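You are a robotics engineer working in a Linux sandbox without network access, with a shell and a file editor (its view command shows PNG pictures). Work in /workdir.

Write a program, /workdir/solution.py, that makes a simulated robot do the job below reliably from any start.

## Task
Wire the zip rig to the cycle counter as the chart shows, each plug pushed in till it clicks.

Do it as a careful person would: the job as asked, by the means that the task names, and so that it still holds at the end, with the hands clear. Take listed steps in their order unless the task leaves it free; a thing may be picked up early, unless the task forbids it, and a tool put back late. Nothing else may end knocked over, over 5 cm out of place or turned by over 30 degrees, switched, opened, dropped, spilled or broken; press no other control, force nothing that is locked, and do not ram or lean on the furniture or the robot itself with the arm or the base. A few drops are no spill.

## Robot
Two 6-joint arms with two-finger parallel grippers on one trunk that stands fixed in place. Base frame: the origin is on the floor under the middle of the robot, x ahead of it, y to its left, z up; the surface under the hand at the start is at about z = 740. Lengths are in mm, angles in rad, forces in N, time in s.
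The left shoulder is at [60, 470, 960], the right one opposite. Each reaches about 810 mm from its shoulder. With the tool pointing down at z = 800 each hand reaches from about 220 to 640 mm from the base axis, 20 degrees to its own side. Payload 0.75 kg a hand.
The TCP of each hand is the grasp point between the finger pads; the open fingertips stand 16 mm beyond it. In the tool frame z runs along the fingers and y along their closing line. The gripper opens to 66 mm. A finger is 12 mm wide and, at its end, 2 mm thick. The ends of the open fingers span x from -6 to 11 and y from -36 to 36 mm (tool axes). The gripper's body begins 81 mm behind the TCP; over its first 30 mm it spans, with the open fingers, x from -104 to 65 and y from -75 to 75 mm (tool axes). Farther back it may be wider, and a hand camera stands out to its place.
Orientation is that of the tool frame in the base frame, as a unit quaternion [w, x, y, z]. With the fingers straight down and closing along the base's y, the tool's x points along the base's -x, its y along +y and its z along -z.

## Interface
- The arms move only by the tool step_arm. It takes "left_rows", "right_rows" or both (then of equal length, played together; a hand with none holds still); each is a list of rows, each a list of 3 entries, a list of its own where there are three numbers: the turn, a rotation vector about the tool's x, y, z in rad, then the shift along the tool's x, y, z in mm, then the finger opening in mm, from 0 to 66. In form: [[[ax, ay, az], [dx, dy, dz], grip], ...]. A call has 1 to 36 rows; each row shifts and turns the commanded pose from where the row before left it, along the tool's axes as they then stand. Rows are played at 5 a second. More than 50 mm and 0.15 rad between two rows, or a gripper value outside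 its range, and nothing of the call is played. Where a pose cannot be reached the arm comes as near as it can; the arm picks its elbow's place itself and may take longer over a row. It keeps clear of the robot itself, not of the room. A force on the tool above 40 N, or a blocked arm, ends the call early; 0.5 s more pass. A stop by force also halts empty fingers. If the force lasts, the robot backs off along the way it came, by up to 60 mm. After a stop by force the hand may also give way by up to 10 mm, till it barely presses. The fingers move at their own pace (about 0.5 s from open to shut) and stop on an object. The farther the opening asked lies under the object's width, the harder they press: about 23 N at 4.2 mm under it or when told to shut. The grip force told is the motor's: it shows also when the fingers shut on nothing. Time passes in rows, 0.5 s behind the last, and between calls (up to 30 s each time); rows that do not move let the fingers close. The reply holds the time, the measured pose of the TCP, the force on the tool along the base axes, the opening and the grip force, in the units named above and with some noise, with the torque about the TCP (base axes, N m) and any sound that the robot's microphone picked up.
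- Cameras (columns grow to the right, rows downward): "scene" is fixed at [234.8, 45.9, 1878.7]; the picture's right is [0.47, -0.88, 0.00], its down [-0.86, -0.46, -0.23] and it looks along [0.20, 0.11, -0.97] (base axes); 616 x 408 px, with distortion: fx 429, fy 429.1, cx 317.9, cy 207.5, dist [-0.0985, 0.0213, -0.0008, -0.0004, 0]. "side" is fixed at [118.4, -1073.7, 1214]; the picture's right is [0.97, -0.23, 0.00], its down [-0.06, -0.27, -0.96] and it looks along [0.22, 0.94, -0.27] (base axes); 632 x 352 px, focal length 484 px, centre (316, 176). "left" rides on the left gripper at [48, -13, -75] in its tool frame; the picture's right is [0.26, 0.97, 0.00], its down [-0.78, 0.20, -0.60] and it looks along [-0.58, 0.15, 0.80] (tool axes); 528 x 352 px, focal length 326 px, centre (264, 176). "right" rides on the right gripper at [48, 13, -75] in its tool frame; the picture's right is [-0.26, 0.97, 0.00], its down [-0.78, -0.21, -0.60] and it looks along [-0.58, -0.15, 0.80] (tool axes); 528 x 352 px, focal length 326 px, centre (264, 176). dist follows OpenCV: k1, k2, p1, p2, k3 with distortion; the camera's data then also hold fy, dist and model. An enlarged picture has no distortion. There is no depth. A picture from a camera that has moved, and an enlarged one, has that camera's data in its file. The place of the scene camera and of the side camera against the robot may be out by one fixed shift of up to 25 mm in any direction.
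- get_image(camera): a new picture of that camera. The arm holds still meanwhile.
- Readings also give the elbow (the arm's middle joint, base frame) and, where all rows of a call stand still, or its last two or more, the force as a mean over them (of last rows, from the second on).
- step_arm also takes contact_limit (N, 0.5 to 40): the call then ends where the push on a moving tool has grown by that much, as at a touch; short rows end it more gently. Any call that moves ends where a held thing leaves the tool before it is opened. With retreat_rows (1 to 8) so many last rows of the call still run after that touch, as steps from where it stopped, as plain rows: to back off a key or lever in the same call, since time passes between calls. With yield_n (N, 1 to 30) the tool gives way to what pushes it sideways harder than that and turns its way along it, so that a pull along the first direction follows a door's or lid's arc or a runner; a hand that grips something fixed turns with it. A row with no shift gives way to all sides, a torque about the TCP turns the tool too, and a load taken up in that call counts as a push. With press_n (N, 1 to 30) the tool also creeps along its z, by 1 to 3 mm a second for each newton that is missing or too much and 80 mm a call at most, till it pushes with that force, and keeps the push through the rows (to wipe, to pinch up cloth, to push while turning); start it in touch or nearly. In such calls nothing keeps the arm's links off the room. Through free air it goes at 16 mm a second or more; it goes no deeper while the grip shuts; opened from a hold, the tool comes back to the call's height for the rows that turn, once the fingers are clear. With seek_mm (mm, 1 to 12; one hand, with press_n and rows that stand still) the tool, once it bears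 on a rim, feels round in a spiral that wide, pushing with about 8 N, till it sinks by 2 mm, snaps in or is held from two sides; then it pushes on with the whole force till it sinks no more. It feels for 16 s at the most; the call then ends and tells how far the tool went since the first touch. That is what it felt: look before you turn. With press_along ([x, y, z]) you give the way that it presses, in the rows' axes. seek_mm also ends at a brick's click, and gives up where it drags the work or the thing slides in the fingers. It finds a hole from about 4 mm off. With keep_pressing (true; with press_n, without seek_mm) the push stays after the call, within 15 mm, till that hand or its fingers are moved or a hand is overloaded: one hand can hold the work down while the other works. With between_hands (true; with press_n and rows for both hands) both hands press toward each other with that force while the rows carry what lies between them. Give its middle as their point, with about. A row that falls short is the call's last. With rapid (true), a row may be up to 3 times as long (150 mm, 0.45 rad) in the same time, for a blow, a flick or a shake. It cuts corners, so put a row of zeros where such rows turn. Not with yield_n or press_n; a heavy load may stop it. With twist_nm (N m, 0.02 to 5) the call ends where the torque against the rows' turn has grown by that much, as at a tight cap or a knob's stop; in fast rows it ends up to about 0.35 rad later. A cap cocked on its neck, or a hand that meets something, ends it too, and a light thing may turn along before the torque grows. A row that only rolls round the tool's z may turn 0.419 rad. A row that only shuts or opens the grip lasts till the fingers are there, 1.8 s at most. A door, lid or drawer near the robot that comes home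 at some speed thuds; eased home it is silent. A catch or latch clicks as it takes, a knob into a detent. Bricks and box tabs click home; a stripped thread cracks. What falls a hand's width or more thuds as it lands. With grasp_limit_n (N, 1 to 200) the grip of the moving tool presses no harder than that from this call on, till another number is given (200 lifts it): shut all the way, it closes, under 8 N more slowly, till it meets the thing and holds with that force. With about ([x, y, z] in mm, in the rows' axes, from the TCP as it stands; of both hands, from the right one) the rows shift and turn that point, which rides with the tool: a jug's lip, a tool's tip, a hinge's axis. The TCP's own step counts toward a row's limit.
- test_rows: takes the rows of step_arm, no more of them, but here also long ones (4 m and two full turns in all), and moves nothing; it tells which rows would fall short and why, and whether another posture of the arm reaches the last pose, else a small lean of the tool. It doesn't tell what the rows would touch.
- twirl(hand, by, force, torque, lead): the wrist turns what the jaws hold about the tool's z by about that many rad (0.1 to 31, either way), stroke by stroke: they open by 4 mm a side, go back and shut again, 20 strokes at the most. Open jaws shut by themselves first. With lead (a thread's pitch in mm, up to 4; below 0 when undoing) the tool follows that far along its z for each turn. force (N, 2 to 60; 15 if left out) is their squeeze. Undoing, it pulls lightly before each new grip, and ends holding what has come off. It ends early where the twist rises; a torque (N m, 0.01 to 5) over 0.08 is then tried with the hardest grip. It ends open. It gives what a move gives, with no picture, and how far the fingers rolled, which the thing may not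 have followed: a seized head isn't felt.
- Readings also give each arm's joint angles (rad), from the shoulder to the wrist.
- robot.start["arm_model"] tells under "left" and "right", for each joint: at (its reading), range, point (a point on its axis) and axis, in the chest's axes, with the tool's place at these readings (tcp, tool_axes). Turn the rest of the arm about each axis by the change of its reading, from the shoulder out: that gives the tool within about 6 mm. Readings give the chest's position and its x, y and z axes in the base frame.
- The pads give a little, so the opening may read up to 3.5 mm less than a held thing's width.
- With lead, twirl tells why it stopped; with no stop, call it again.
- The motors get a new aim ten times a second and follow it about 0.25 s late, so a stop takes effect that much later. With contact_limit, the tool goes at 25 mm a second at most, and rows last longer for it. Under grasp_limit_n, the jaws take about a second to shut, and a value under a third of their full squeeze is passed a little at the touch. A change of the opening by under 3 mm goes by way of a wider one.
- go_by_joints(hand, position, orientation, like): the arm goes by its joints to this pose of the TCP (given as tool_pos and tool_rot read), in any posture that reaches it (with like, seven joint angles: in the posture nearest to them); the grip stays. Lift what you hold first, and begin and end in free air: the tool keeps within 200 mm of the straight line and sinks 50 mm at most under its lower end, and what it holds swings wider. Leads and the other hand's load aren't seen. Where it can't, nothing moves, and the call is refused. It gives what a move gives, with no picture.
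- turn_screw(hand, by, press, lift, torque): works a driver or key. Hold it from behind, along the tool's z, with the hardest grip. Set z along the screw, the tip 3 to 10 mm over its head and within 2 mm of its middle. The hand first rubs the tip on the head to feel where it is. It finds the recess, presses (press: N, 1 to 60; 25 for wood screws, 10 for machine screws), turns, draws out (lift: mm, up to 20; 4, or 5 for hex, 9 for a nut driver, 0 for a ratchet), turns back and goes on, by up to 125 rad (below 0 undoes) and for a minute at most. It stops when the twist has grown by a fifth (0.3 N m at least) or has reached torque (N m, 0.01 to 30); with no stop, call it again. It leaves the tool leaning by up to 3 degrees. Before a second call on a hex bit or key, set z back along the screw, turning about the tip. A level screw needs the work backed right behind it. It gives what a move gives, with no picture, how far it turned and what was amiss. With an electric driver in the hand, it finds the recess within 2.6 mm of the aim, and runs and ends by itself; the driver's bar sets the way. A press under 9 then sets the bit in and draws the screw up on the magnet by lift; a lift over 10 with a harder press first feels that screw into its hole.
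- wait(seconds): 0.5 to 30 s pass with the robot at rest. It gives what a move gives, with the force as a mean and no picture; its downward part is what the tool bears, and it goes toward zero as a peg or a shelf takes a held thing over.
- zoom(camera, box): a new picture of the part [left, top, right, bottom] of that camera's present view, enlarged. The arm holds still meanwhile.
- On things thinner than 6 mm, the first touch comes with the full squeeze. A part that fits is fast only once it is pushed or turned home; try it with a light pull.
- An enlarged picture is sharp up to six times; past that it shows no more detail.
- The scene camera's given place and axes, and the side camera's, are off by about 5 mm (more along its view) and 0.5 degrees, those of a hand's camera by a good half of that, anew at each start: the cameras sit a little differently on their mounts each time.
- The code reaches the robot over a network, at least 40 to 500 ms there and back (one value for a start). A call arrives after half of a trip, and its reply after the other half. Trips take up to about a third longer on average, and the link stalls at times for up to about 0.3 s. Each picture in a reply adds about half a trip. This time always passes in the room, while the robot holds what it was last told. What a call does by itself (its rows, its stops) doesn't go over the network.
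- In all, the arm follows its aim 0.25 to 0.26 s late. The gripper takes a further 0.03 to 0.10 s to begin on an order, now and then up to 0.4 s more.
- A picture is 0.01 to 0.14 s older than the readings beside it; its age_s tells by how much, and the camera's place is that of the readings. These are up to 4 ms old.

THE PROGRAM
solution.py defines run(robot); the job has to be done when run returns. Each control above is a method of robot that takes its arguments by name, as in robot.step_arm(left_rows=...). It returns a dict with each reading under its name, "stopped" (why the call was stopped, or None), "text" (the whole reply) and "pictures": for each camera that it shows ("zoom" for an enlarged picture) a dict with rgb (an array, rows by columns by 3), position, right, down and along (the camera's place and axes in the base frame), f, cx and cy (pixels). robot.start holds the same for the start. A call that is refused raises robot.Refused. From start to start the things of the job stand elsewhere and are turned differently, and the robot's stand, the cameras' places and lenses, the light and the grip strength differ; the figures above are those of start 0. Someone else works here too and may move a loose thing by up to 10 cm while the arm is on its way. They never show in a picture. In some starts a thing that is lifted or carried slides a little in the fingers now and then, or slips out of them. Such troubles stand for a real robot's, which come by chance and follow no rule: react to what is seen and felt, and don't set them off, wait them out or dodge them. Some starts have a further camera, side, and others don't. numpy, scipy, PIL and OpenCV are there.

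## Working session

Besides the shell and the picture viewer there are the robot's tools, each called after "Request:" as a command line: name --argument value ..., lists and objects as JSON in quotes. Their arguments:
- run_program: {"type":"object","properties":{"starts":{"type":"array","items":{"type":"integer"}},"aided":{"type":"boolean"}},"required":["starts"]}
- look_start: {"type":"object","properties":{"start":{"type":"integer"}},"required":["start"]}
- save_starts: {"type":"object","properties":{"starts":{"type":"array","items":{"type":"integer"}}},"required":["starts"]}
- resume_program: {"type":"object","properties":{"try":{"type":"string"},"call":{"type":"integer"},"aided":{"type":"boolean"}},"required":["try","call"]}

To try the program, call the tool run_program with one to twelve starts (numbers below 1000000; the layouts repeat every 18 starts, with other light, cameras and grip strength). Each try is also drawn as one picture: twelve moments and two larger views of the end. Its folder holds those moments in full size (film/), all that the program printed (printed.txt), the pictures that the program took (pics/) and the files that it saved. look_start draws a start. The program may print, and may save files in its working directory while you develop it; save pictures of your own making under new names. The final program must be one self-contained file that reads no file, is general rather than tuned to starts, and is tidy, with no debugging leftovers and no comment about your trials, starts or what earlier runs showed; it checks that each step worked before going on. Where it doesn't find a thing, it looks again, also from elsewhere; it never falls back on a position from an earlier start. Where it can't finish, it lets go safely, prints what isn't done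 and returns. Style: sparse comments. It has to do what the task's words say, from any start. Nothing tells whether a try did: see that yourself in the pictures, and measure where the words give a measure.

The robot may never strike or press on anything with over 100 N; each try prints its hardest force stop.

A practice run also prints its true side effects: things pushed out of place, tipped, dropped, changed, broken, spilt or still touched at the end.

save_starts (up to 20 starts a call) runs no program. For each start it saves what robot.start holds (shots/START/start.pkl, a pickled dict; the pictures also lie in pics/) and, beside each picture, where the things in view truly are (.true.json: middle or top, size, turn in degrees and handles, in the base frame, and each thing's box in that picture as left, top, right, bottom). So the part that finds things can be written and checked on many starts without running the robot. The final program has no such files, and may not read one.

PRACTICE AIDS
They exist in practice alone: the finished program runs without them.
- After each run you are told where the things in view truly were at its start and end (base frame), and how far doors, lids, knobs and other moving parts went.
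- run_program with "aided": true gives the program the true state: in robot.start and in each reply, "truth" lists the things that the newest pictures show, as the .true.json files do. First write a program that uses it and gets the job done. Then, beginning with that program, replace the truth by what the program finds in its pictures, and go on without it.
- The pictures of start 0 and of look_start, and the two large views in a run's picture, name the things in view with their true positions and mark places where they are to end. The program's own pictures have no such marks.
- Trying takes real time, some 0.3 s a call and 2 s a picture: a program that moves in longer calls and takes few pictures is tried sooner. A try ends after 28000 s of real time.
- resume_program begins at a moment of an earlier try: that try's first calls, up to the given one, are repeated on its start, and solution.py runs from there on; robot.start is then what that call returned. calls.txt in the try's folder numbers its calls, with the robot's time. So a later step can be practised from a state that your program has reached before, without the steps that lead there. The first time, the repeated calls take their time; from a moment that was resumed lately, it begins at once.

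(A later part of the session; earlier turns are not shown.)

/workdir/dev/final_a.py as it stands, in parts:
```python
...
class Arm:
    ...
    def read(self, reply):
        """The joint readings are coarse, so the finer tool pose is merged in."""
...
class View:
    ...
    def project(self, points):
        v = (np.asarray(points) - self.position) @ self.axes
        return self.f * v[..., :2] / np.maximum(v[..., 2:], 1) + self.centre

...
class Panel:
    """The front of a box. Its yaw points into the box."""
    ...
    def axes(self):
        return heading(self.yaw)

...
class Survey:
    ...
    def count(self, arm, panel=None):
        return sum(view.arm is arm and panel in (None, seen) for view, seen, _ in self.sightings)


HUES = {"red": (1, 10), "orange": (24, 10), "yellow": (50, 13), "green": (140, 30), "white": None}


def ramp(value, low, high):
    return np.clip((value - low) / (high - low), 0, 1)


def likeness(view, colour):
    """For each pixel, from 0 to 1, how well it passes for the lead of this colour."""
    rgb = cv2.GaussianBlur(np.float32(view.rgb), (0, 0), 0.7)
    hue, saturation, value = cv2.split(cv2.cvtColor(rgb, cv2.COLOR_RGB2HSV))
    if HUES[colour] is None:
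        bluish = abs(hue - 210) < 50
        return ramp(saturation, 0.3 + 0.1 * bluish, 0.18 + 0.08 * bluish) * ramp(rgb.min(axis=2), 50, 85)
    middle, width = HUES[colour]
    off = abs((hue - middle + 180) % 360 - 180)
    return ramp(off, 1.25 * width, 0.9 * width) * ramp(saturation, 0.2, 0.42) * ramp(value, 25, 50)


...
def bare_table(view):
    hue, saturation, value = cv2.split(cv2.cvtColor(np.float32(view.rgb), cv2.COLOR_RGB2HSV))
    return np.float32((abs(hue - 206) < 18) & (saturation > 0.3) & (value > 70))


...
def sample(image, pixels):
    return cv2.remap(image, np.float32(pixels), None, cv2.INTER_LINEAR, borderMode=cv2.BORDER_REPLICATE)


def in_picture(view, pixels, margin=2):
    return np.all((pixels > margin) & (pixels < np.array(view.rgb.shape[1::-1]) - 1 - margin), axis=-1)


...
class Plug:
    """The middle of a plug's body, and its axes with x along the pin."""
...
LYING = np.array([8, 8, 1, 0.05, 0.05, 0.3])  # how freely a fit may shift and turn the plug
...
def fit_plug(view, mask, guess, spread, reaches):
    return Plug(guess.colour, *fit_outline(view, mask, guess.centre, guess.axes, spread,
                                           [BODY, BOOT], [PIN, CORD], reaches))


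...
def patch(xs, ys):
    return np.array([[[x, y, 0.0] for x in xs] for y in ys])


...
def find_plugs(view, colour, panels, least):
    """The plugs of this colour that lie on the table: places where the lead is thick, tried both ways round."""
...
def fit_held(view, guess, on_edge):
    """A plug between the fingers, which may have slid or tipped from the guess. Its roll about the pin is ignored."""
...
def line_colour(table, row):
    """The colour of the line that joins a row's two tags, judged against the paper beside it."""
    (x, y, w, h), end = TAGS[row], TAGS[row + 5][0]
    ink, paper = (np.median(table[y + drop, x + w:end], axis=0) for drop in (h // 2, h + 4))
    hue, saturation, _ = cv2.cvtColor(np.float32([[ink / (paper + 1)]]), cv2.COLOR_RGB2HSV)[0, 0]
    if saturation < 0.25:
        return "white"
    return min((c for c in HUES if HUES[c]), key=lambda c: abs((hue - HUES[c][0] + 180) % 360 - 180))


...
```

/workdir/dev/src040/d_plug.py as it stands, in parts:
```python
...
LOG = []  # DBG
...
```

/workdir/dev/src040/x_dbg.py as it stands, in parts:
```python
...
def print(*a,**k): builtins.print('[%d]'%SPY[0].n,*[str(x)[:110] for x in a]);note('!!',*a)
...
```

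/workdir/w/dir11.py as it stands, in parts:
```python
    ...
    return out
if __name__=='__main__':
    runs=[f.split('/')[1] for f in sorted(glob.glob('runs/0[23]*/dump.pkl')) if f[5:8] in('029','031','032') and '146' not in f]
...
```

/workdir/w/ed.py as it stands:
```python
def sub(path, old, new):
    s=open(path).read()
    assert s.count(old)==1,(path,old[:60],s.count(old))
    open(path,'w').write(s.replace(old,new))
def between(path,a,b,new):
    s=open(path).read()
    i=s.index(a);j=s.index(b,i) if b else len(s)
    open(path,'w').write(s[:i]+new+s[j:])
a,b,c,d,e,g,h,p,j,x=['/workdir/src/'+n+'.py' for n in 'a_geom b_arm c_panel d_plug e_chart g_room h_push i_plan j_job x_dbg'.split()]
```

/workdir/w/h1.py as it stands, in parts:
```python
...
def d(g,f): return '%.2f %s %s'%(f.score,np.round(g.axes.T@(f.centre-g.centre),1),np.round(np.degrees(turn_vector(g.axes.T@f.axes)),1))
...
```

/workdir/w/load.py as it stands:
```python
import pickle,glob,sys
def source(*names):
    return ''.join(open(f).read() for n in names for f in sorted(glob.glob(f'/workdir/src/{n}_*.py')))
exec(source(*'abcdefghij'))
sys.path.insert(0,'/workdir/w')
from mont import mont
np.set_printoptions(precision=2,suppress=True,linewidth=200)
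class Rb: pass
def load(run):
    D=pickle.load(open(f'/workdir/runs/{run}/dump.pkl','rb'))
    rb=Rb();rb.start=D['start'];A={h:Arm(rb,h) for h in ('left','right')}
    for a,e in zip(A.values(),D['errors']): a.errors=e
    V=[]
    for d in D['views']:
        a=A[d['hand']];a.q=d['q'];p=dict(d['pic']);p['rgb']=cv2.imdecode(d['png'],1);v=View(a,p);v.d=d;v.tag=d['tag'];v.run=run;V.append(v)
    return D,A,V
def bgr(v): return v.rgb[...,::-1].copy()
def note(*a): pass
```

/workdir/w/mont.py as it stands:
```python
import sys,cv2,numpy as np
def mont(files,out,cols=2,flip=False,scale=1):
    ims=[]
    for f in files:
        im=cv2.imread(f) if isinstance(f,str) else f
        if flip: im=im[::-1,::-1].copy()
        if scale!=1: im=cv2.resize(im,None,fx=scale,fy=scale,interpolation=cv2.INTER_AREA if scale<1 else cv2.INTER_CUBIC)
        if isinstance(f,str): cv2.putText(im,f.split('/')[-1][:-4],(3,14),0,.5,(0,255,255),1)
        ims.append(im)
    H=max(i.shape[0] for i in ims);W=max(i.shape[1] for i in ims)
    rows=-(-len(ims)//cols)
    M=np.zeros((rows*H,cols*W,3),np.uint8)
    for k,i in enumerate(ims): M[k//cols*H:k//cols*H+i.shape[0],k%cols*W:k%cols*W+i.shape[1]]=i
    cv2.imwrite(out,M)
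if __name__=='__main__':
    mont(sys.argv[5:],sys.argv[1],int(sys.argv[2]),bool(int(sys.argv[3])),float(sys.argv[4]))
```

```bash
cd /workdir; grep -E "==|Panel" runs/041_start223/log.txt | cut -c1-420 | head -14; cat > w/r1.py <<'EOF'
exec(open('/workdir/w/load.py').read())
D,A,V=load('041_start223');panels=[Panel(*p) for p in D['panels']];ims=[]
for v in V:
    if v.tag=='overlook' and v.d['n']<600:
        T=[t for t in v.d['truth'] if t[0]=='red' and t[1][1]<0]
        if not T or not in_picture(v,v.project(T[0][1]),10): continue
        LOG.clear();P=find_plugs(v,'red',panels,0.6)
        print(v.d['n'],len(P),[(b.centre.round().tolist(),round(b.yaw),round(b.score,2),round(float(f),2),round(float(fl),2),round(float(w),2)) for b,f,fl,w in LOG if b.centre[1]<0])
        cc=tuple(map(float,v.project(T[0][1])))
        m=np.uint8(likeness(v,'red')*255)
        for im in (bgr(v),np.dstack([m]*3)): ims.append(cv2.resize(cv2.getRectSubPix(im,(120,80),cc),None,fx=3,fy=3,interpolation=cv2.INTER_CUBIC))
mont(ims[:24],'w/m.png',4)
EOF
python3 w/r1.py
```

```text
[96] [('yellow', [250.0, -234.0, 747.0], -84, np.float64(0.99)), ('white', [351.0, -219.0, 747.0], -85, np.float64(0.81)), ('green', [473.0, -349.0, 747.0], -79, np.float64(0.97)), ('orange', [530.0, -305.0, 747.0], -82, np.float64(0.99)), ('green', [359.0, 287.0, 747.0], 101, np.float64(1.0)), ('white', [311.0, 426.0, 747.0], 92, np.float64(0.97)), ('orange', [484.0, 333.0, 747.0], 80, np.float64(1.0)), ('yellow', [
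[96] == 4 orange [483.9 333.3 746.7] 80 [514.4 149.9 780. ]
[130] == 3 orange [ 529.8 -304.8  746.5] -82 [ 518.3 -115.5  780. ]
[170] == 4 green [ 476.2 -348.8  746.6] -79 [ 518.8 -160.5  780. ]
[207] == 2 green [359.5 286.2 746.8] 101 [513.6 239.9 780. ]
[246] == 0 red [412.9 509.3 746.7] 95 [512.8 329.9 780. ]
[283] == 3 white [310.4 425.6 746.6] 93 [514.  194.9 780. ]
[318] == 1 yellow [192.9 409.9 746.9] 95 [513.2 284.9 780. ]
[338] == 1 yellow [285.  409.1 747. ] 75 [513.2 284.9 780. ]
[375] == 0 yellow [ 250.2 -233.7  746.7] -84 [516.9  19.5 780. ]
[416] == 1 white [ 320.6 -211.8  746.7] -51 [517.3 -25.5 780. ]
[567] == 2 red [ 471.4 -147.6  746.9] -95 [517.8 -70.5 780. ]
[576] == 2 red [ 472.  -148.9  746.7] -95 [517.8 -70.5 780. ]
[585] == 2 red [ 473.1 -150.2  746.5] -92 [517.8 -70.5 780. ]
68 0 [([469.0, -130.0, 747.0], -83, np.float64(0.48), 0.98, 0.96, 0.72)]
71 0 [([468.0, -130.0, 747.0], -85, np.float64(0.49), 0.91, 1.0, 0.49)]
74 0 [([467.0, -132.0, 747.0], -88, np.float64(0.58), 0.94, 0.95, 0.6)]
77 0 [([466.0, -143.0, 747.0], -106, np.float64(0.18), 0.67, 0.81, 0.14)]
84 0 []
136 0 []
174 0 []
382 0 [([470.0, -150.0, 747.0], -100, np.float64(0.57), 0.98, 0.91, 0.71)]
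422 0 [([468.0, -150.0, 747.0], -100, np.float64(0.57), 0.96, 0.9, 0.71)]
457 0 [([468.0, -127.0, 747.0], 145, np.float64(0.39), 0.48, 0.4, -0.17)]
460 0 [([471.0, -148.0, 747.0], -95, np.float64(0.48), 0.94, 0.84, 0.68)]
463 0 [([470.0, -152.0, 747.0], -99, np.float64(0.45), 0.92, 0.92, 0.73)]
466 0 [([469.0, -151.0, 747.0], -100, np.float64(0.51), 0.98, 0.91, 0.73)]
469 0 []
505 0 [([478.0, -137.0, 747.0], -77, np.float64(0.11), 0.64, 0.41, 0.42)]
508 0 [([474.0, -146.0, 747.0], -95, np.float64(0.4), 0.86, 0.92, 0.23)]
511 0 [([472.0, -148.0, 747.0], -93, np.float64(0.45), 0.91, 0.77, 0.26)]
514 0 []
520 0 [([467.0, -148.0, 747.0], -54, np.float64(0.26), 0.28, 0.45, -0.3)]
523 0 [([474.0, -155.0, 747.0], -89, np.float64(0.38), 0.89, 0.92, 0.76)]
526 0 [([471.0, -152.0, 747.0], -98, np.float64(0.52), 0.96, 0.92, 0.76)]
529 0 [([469.0, -153.0, 747.0], -97, np.float64(0.52), 0.98, 0.91, 0.98)]
532 0 [([469.0, -156.0, 747.0], -97, np.float64(0.34), 0.8, 0.89, 0.1)]
536 0 [([470.0, -149.0, 747.0], -95, np.float64(0.38), 0.96, 0.54, 0.81)]
567 0 [([471.0, -148.0, 747.0], -95, np.float64(0.5), 0.99, 0.79, 0.26), ([466.0, -129.0, 747.0], -173, np.float64(0.28), 0.44, 0.67, -0.48)]
570 1 [([472.0, -152.0, 747.0], -94, np.float64(0.74), 0.92, 0.9, 0.93)]
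576 1 [([472.0, -149.0, 747.0], -95, np.float64(0.61), 0.97, 0.91, 0.82)]
579 1 [([473.0, -152.0, 747.0], -94, np.float64(0.79), 0.93, 0.9, 0.86)]
585 1 [([473.0, -150.0, 746.0], -92, np.float64(0.8), 0.98, 0.9, 0.69)]
588 0 [([472.0, -148.0, 747.0], -92, np.float64(0.56), 0.89, 0.91, 0.41)]
594 0 [([472.0, -149.0, 747.0], -95, np.float64(0.6), 0.97, 0.91, 0.75)]
597 1 [([474.0, -154.0, 747.0], -95, np.float64(0.69), 0.93, 0.91, 0.92)]
```

View /workdir/w/m.png

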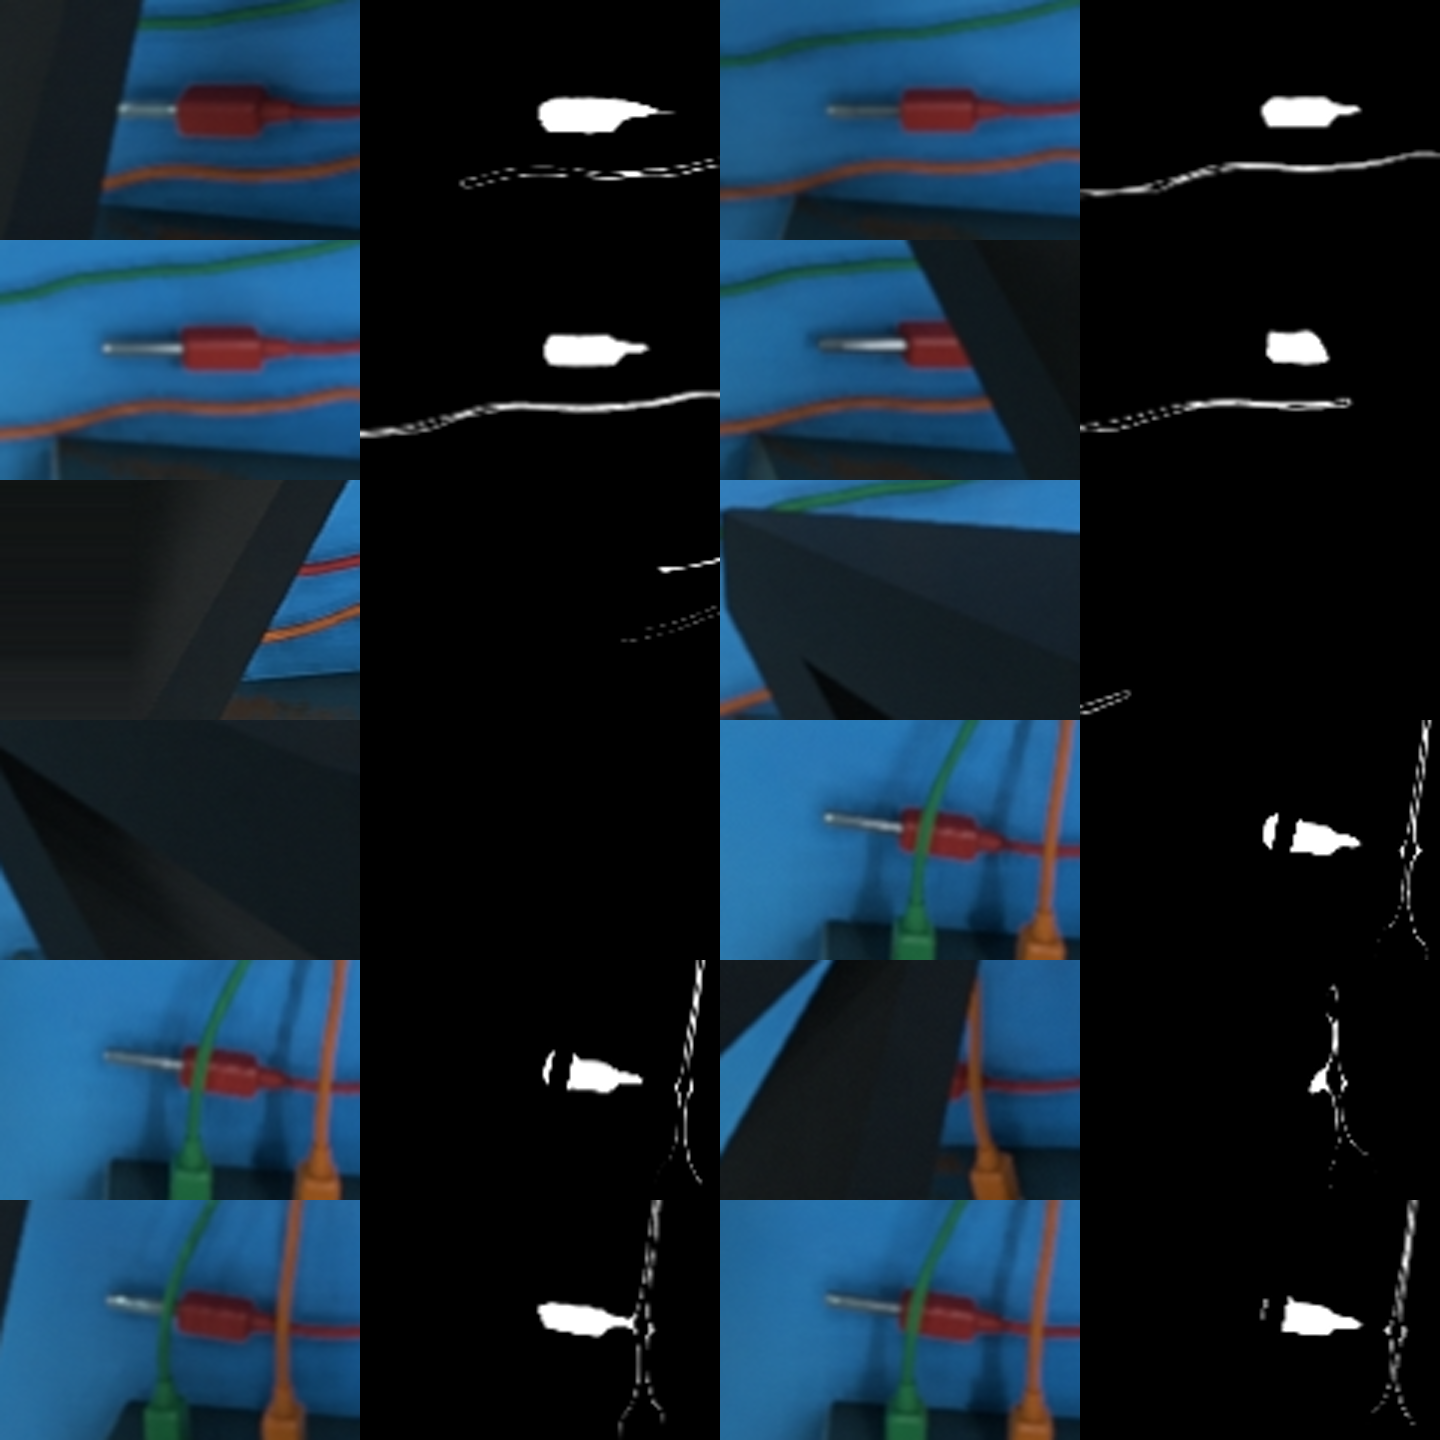

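```bash
cd /workdir; cat > w/h1.py <<'EOF'
exec(open('/workdir/w/load.py').read())
from multiprocessing import Pool
cv2.setNumThreads(1)
def hsv(c): return cv2.cvtColor(np.float32([[c]]),cv2.COLOR_RGB2HSV)[0,0]
def job(run):
    D,A,V=load(run);panels=[Panel(*p) for p in D['panels']];out={}
    first=min(v.d['n'] for v in V if v.tag=='grasp')
    for v in V:
        if v.tag=='overlook' and v.d['n']<first:
            rgb=np.float32(v.rgb);b=bare_table(v)>0
            out.setdefault((v.d['hand'],'table'),[]).append(np.median(rgb[b],axis=0))
            for c in HUES:
                for f in find_plugs(v,c,panels,0.4):
                    if any(t[0]==c and np.linalg.norm(t[1]-f.centre)<28 for t in v.d['truth']):
                        out.setdefault((v.d['hand'],c),[]).append(np.r_[np.median(sample(rgb,v.project(f.centre+(patch(range(-8,9,2),(-2,0,2))+5*Z)@f.axes.T)),axis=(0,1)),f.score])
    return run,out
if __name__=='__main__':
    runs=[f.split('/')[1] for f in sorted(glob.glob('runs/0[34]*/dump.pkl')) if f[5:8] in('031','032','038','041') and f[5:17]!='032_start146']
    with Pool(2) as P: R=dict(P.map(job,runs,1))
    pickle.dump(R,open('w/h1.pkl','wb'))
    rows=[]
    for run,o in R.items():
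        for h in('left','right'):
            if all((h,c) in o for c in HUES):
                m={c:np.median(o[h,c],axis=0) for c in list(HUES)+['table']}
                rows.append((run,h,m))
    for c in list(HUES)+['table']:
        H=np.array([hsv(m[c][:3]) for _,_,m in rows]);H[:,0]=(H[:,0]+90)%360-90
        W=np.array([hsv(m[c][:3]/m['white'][:3]) for _,_,m in rows]);W[:,0]=(W[:,0]+90)%360-90
        T=np.array([hsv(m[c][:3]/m['table'][:3]*[55,135,195]) for _,_,m in rows]);T[:,0]=(T[:,0]+90)%360-90
        print(c,'hue',np.percentile(H[:,0],[0,5,50,95,100]),'sat',np.percentile(H[:,1],[0,50,100]),'| white-bal',np.percentile(W[:,0],[0,50,100]),'| table-bal',np.percentile(T[:,0],[0,50,100]), '' if c=='table' else np.percentile([m[c][3] for _,_,m in rows],[0,5,25,50]))
    print([(r,h,hsv(m['red'][:3]),hsv(m['orange'][:3]),m['white']) for r,h,m in rows if '223' in r])
EOF
time python3 w/h1.py
```

```text
red hue [-10.37   0.61   2.87   4.39  16.59] sat [0.53 0.68 0.76] | white-bal [-9.48  1.43 12.88] | table-bal [-11.32   1.58  15.86] [0.49 0.56 0.74 0.89]
orange hue [21.69 23.   24.3  26.41 27.01] sat [0.71 0.8  0.84] | white-bal [20.92 22.68 24.02] | table-bal [22.5  24.98 27.07] [0.68 0.94 0.99 1.  ]
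yellow hue [42.45 44.76 48.7  52.33 56.91] sat [0.61 0.73 0.82] | white-bal [42.95 45.2  47.19] | table-bal [46.56 50.67 53.54] [0.65 0.87 0.97 0.99]
green hue [133.13 134.65 140.04 145.58 150.25] sat [0.48 0.62 0.69] | white-bal [139.36 141.46 144.99] | table-bal [141.12 143.45 146.41] [0.62 0.81 0.94 0.99]
white hue [ 34.77  49.25 129.49 190.07 199.21] sat [0.03 0.07 0.21] | white-bal [0. 0. 0.] | table-bal [127.9  180.52 197.5 ] [0.49 0.71 0.9  0.97]
table hue [199.92 201.   203.4  206.48 207.99] sat [0.64 0.7  0.75] | white-bal [205.07 206.49 208.08] | table-bal [205.71 205.71 205.71] 
[('041_start223', 'left', array([  2.41,   0.67, 109.84], dtype=float32), array([ 24.31,   0.81, 159.16], dtype=float32), array([156.94, 167.97, 164.26,   0.7 ])), ('041_start223', 'right', array([  0.46,   0.69, 113.05], dtype=float32), array([ 26.56,   0.79, 132.91], dtype=float32), array([144.25, 164.39, 166.44,   0.77]))]
real	1m11.623s
user	2m6.556s
sys	0m12.503s
```

```bash
cd /workdir; cat > w/e4.py <<'EOF'
exec(open('w/ed.py').read())
sub(d,'''HUES = {"red": (1, 10), "orange": (24, 10), "yellow": (50, 13), "green": (140, 30), "white": None}
''','''HUES = {"red": (-28, 10), "orange": (15, 33), "yellow": (38, 62), "green": (110, 170), "white": None}
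''')
sub(d,'''def likeness(view, colour):''','''def off_colour(hue, colour):
    """How many degrees a hue lies outside the colour's range; negative inside."""
    low, high = HUES[colour]
    return abs((hue - (low + high) / 2 + 180) % 360 - 180) - (high - low) / 2


def likeness(view, colour):''')
sub(d,'''    middle, width = HUES[colour]
    off = abs((hue - middle + 180) % 360 - 180)
    return ramp(off, 1.25 * width, 0.9 * width) * ramp''','''    return ramp(off_colour(hue, colour), 3.5, 0) * ramp''')
sub(e,"key=lambda c: abs((hue - HUES[c][0] + 180) % 360 - 180))","key=lambda c: off_colour(hue, c))")
EOF
python3 w/e4.py; cat > w/h2.py <<'EOF'
exec(open('/workdir/w/load.py').read())
from multiprocessing import Pool
cv2.setNumThreads(1)
VAR=eval(sys.argv[2]);COL=sys.argv[1]
def job(run):
    D,A,V=load(run);panels=[Panel(*p) for p in D['panels']];out={k:dict(o=[],f=0,g=[],h=[]) for k in VAR}
    for v in V:
        if v.d['n']>620: break
        for k in VAR:
            HUES[COL]=k
            if v.tag=='overlook':
                P=find_plugs(v,COL,panels,0.45)
                T=[t for t in v.d['truth'] if t[0]==COL and t[1][2]<760]
                for t in T:
                    out[k]['o'].append(max([f.score for f in P if np.linalg.norm(t[1]-f.centre)<28 and np.cos(np.radians(t[2]-f.yaw))>0.9],default=0))
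                out[k]['f']+=sum(f.score>0.6 and not any(np.linalg.norm(t[1]-f.centre)<28 for t in T) for f in P)
            if v.tag=='grasp' and v.d['loc']['plug']['colour']==COL:
                L=v.d['loc']['plug'];f=fit_plug(v,likeness(v,COL),Plug(COL,L['centre'],L['axes']),LYING*[1,1,2,5,2,1],(8,6,4,2,1,0.6));out[k]['g'].append(np.r_[f.score,f.centre])
            if v.tag=='see_hold' and v.d['loc']['guess']['colour']==COL:
                L=v.d['loc']['guess'];f=fit_held(v,Plug(COL,L['centre'],L['axes']),v.d['width']>15.7);out[k]['h'].append(np.r_[f.score,f.centre+45*f.axes[:,0]])
    return out
if __name__=='__main__':
    runs=[f.split('/')[1] for f in sorted(glob.glob('runs/0[34]*/dump.pkl')) if f[5:8] in('032','038','041') and f[5:17]!='032_start146']
    with Pool(2) as P: R=P.map(job,runs,1)
    cat=lambda k,w:np.array(sum((r[k][w] for r in R),[]))
    for k in VAR:
        o=cat(k,'o');print(k,'seen>.45/.6/.8/.9',[(int((o>t).sum())) for t in(.45,.6,.8,.9)],'false',sum(r[k]['f'] for r in R),'grasp',np.percentile(cat(k,'g')[:,0],[0,10,50]),np.percentile(np.linalg.norm((cat(k,'g')-cat(VAR[0],'g'))[:,1:],axis=1),[50,90,100]),'hold',np.percentile(cat(k,'h')[:,0],[0,10,50]),np.percentile(np.linalg.norm((cat(k,'h')-cat(VAR[0],'h'))[:,1:],axis=1),[50,90,100]))
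EOF
time python3 w/h2.py red '[(-8,10),(-20,10),(-30,10),(-45,10),(-60,10)]'
```

```text
(-8, 10) seen>.45/.6/.8/.9 [271, 238, 192, 162] false 0 grasp [0.67 0.88 0.96] [0. 0. 0.] hold [0.68 0.75 0.86] [0. 0. 0.]
(-20, 10) seen>.45/.6/.8/.9 [282, 272, 228, 205] false 0 grasp [0.67 0.9  1.  ] [0.15 0.66 0.96] hold [0.71 0.84 0.95] [0.35 0.9  2.21]
(-30, 10) seen>.45/.6/.8/.9 [283, 272, 238, 208] false 0 grasp [0.79 0.9  1.  ] [0.21 0.53 1.17] hold [0.74 0.84 0.96] [0.35 1.01 1.68]
(-45, 10) seen>.45/.6/.8/.9 [283, 272, 239, 208] false 0 grasp [0.88 0.92 1.  ] [0.2  0.63 0.93] hold [0.73 0.85 0.96] [0.36 1.08 1.66]
(-60, 10) seen>.45/.6/.8/.9 [283, 272, 240, 208] false 0 grasp [0.88 0.92 1.  ] [0.22 0.64 0.86] hold [0.73 0.86 0.95] [0.37 1.07 1.67]
real	1m36.347s
user	2m44.776s
sys	0m15.138s
```

```bash
cd /workdir; python3 w/h2.py green '[(110,170),(110,177),(110,184),(95,177)]'; python3 w/h2.py yellow '[(38,62),(38,72),(38,85)]'; python3 w/h2.py orange '[(15,33),(12,33),(15,36)]'
```

```text
(110, 170) seen>.45/.6/.8/.9 [271, 266, 237, 213] false 0 grasp [0.87 0.9  0.95] [0. 0. 0.] hold [0.72 0.86 0.93] [0. 0. 0.]
(110, 177) seen>.45/.6/.8/.9 [269, 265, 239, 213] false 0 grasp [0.88 0.89 0.96] [0.18 0.71 1.21] hold [0.72 0.83 0.91] [0.19 0.47 1.02]
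(110, 184) seen>.45/.6/.8/.9 [270, 266, 237, 214] false 0 grasp [0.89 0.91 0.97] [0.26 1.06 2.37] hold [0.73 0.82 0.88] [0.25 0.58 0.99]
(95, 177) seen>.45/.6/.8/.9 [269, 265, 239, 213] false 0 grasp [0.88 0.9  0.96] [0.18 0.71 1.21] hold [0.72 0.83 0.91] [0.19 0.47 1.02]
(38, 62) seen>.45/.6/.8/.9 [326, 318, 299, 285] false 0 grasp [0.59 0.67 0.92] [0. 0. 0.] hold [0.74 0.8  0.94] [0. 0. 0.]
(38, 72) seen>.45/.6/.8/.9 [327, 319, 300, 286] false 0 grasp [0.66 0.78 1.  ] [0.26 1.26 4.  ] hold [0.75 0.86 0.96] [0.17 0.82 1.35]
(38, 85) seen>.45/.6/.8/.9 [327, 319, 300, 287] false 0 grasp [0.81 0.93 1.  ] [0.26 0.86 3.92] hold [0.75 0.89 0.97] [0.2  0.82 1.38]
(15, 33) seen>.45/.6/.8/.9 [228, 221, 205, 192] false 0 grasp [0.93 0.97 1.  ] [0. 0. 0.] hold [0.56 0.82 0.95] [0. 0. 0.]
(12, 33) seen>.45/.6/.8/.9 [229, 221, 206, 194] false 0 grasp [0.93 0.98 1.  ] [0.03 0.16 0.41] hold [0.66 0.82 0.95] [0.11 0.44 2.89]
(15, 36) seen>.45/.6/.8/.9 [228, 221, 205, 192] false 0 grasp [0.92 0.97 1.  ] [0.   0.   0.37] hold [0.45 0.82 0.95] [0.   0.29 2.51]
```

```bash
cd /workdir; python3 - <<'EOF'
exec(open('w/ed.py').read())
sub(d,'"red": (-28, 10)','"red": (-40, 10)');sub(d,'"yellow": (38, 62)','"yellow": (38, 80)')
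EOF
cat > w/g1.py <<'EOF'
import glob,re
rows=[];miss=[]
for f in sorted(glob.glob('runs/0[234]*/log.txt')):
    if f[5:8] not in('029','031','032','038') or f[5:17] in('032_start152','032_start146'): continue
    T=open(f).read()
    first=[l for l in T.split('\n') if 'Panel(' in l][0];n=first.count("('");miss.append(n)
    for blk in T.split('] == ')[1:]:
        m=re.search(r'grip (\w+) (\S+) \[.*?\] (\w+) (\S+) clutter (\S+) (\w+)',blk)
        if not m: continue
        x=float(re.search(r'\[\s*(\S+)',blk).group(1));tr=[t for t in re.findall(r'!! (.*)',blk) if 'stopped in' not in t and 'plug:' in t]
        rows.append((float(m.group(4)),float(m.group(5)),x,m.group(2),m.group(3),tr[0][:50] if tr else '',f[5:17]))
print(len(rows),'plugs found at first',sorted(miss))
for lo,hi in((0,5),(5,8),(8,12),(12,16),(16,22),(22,99)):
    R=[r for r in rows if lo<=r[0]<hi];print(lo,hi,len(R),sum(bool(r[5]) for r in R))
for r in sorted(rows)[-14:]: print(r)
print([ (r[6],r[5][-28:]) for r in rows if r[5] and r[0]<12])
EOF
python3 w/g1.py
```

```text
Traceback (most recent call last):
  File "/workdir/w/g1.py", line 6, in <module>
    first=[l for l in T.split('\n') if 'Panel(' in l][0];n=first.count("('");miss.append(n)
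          ~~~~~~~~~~~~~~~~~~~~~~~~~~~~~~~~~~~~~~~~~~~^^^
IndexError: list index out of range
```

```bash
cd /workdir && ls && ls dev runs | tail -60 && wc -l src/*.py && diff -r src dev/src040
```

```text
__pycache__
dev
mk.sh
mkfinal.py
pics
runs
shots
solution.py
src
start0
w
032_start152
032_start153
032_start154
032_start155
033_start146
034_start0
034_start107
034_start146
034_start164
034_start182
034_start2
035_start0
035_start107
035_start132
035_start146
036_start107
036_start146
037_start0
037_start107
037_start132
037_start146
037_start153
037_start17
038_start146
038_start152
038_start156
038_start157
038_start158
038_start159
038_start160
038_start161
038_start162
038_start163
038_start165
038_start166
039_start200
039_start201
039_start202
039_start203
039_start204
039_start205
039_start206
039_start207
039_start208
039_start209
039_start210
039_start211
040_start212
040_start213
040_start214
040_start215
040_start216
040_start217
040_start218
040_start219
040_start220
040_start221
040_start222
040_start223
041_start223
   51 src/a_geom.py
  239 src/b_arm.py
  104 src/c_panel.py
  247 src/d_plug.py
   78 src/e_chart.py
  183 src/g_room.py
  104 src/h_push.py
  147 src/i_plan.py
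  391 src/j_job.py
    4 src/k_run.py
   44 src/x_dbg.py
 1592 total
diff -r src/d_plug.py dev/src040/d_plug.py
3c3
< HUES = {"red": (-40, 10), "orange": (15, 33), "yellow": (38, 80), "green": (110, 170), "white": None}
---
> HUES = {"red": (1, 10), "orange": (24, 10), "yellow": (50, 13), "green": (140, 30), "white": None}
10,15d9
< def off_colour(hue, colour):
<     """How many degrees a hue lies outside the colour's range; negative inside."""
<     low, high = HUES[colour]
<     return abs((hue - (low + high) / 2 + 180) % 360 - 180) - (high - low) / 2
< 
< 
23c17,19
<     return ramp(off_colour(hue, colour), 3.5, 0) * ramp(saturation, 0.2, 0.42) * ramp(value, 25, 50)
---
>     middle, width = HUES[colour]
>     off = abs((hue - middle + 180) % 360 - 180)
>     return ramp(off, 1.25 * width, 0.9 * width) * ramp(saturation, 0.2, 0.42) * ramp(value, 25, 50)
diff -r src/e_chart.py dev/src040/e_chart.py
63c63
<     return min((c for c in HUES if HUES[c]), key=lambda c: off_colour(hue, c))
---
>     return min((c for c in HUES if HUES[c]), key=lambda c: abs((hue - HUES[c][0] + 180) % 360 - 180))
```

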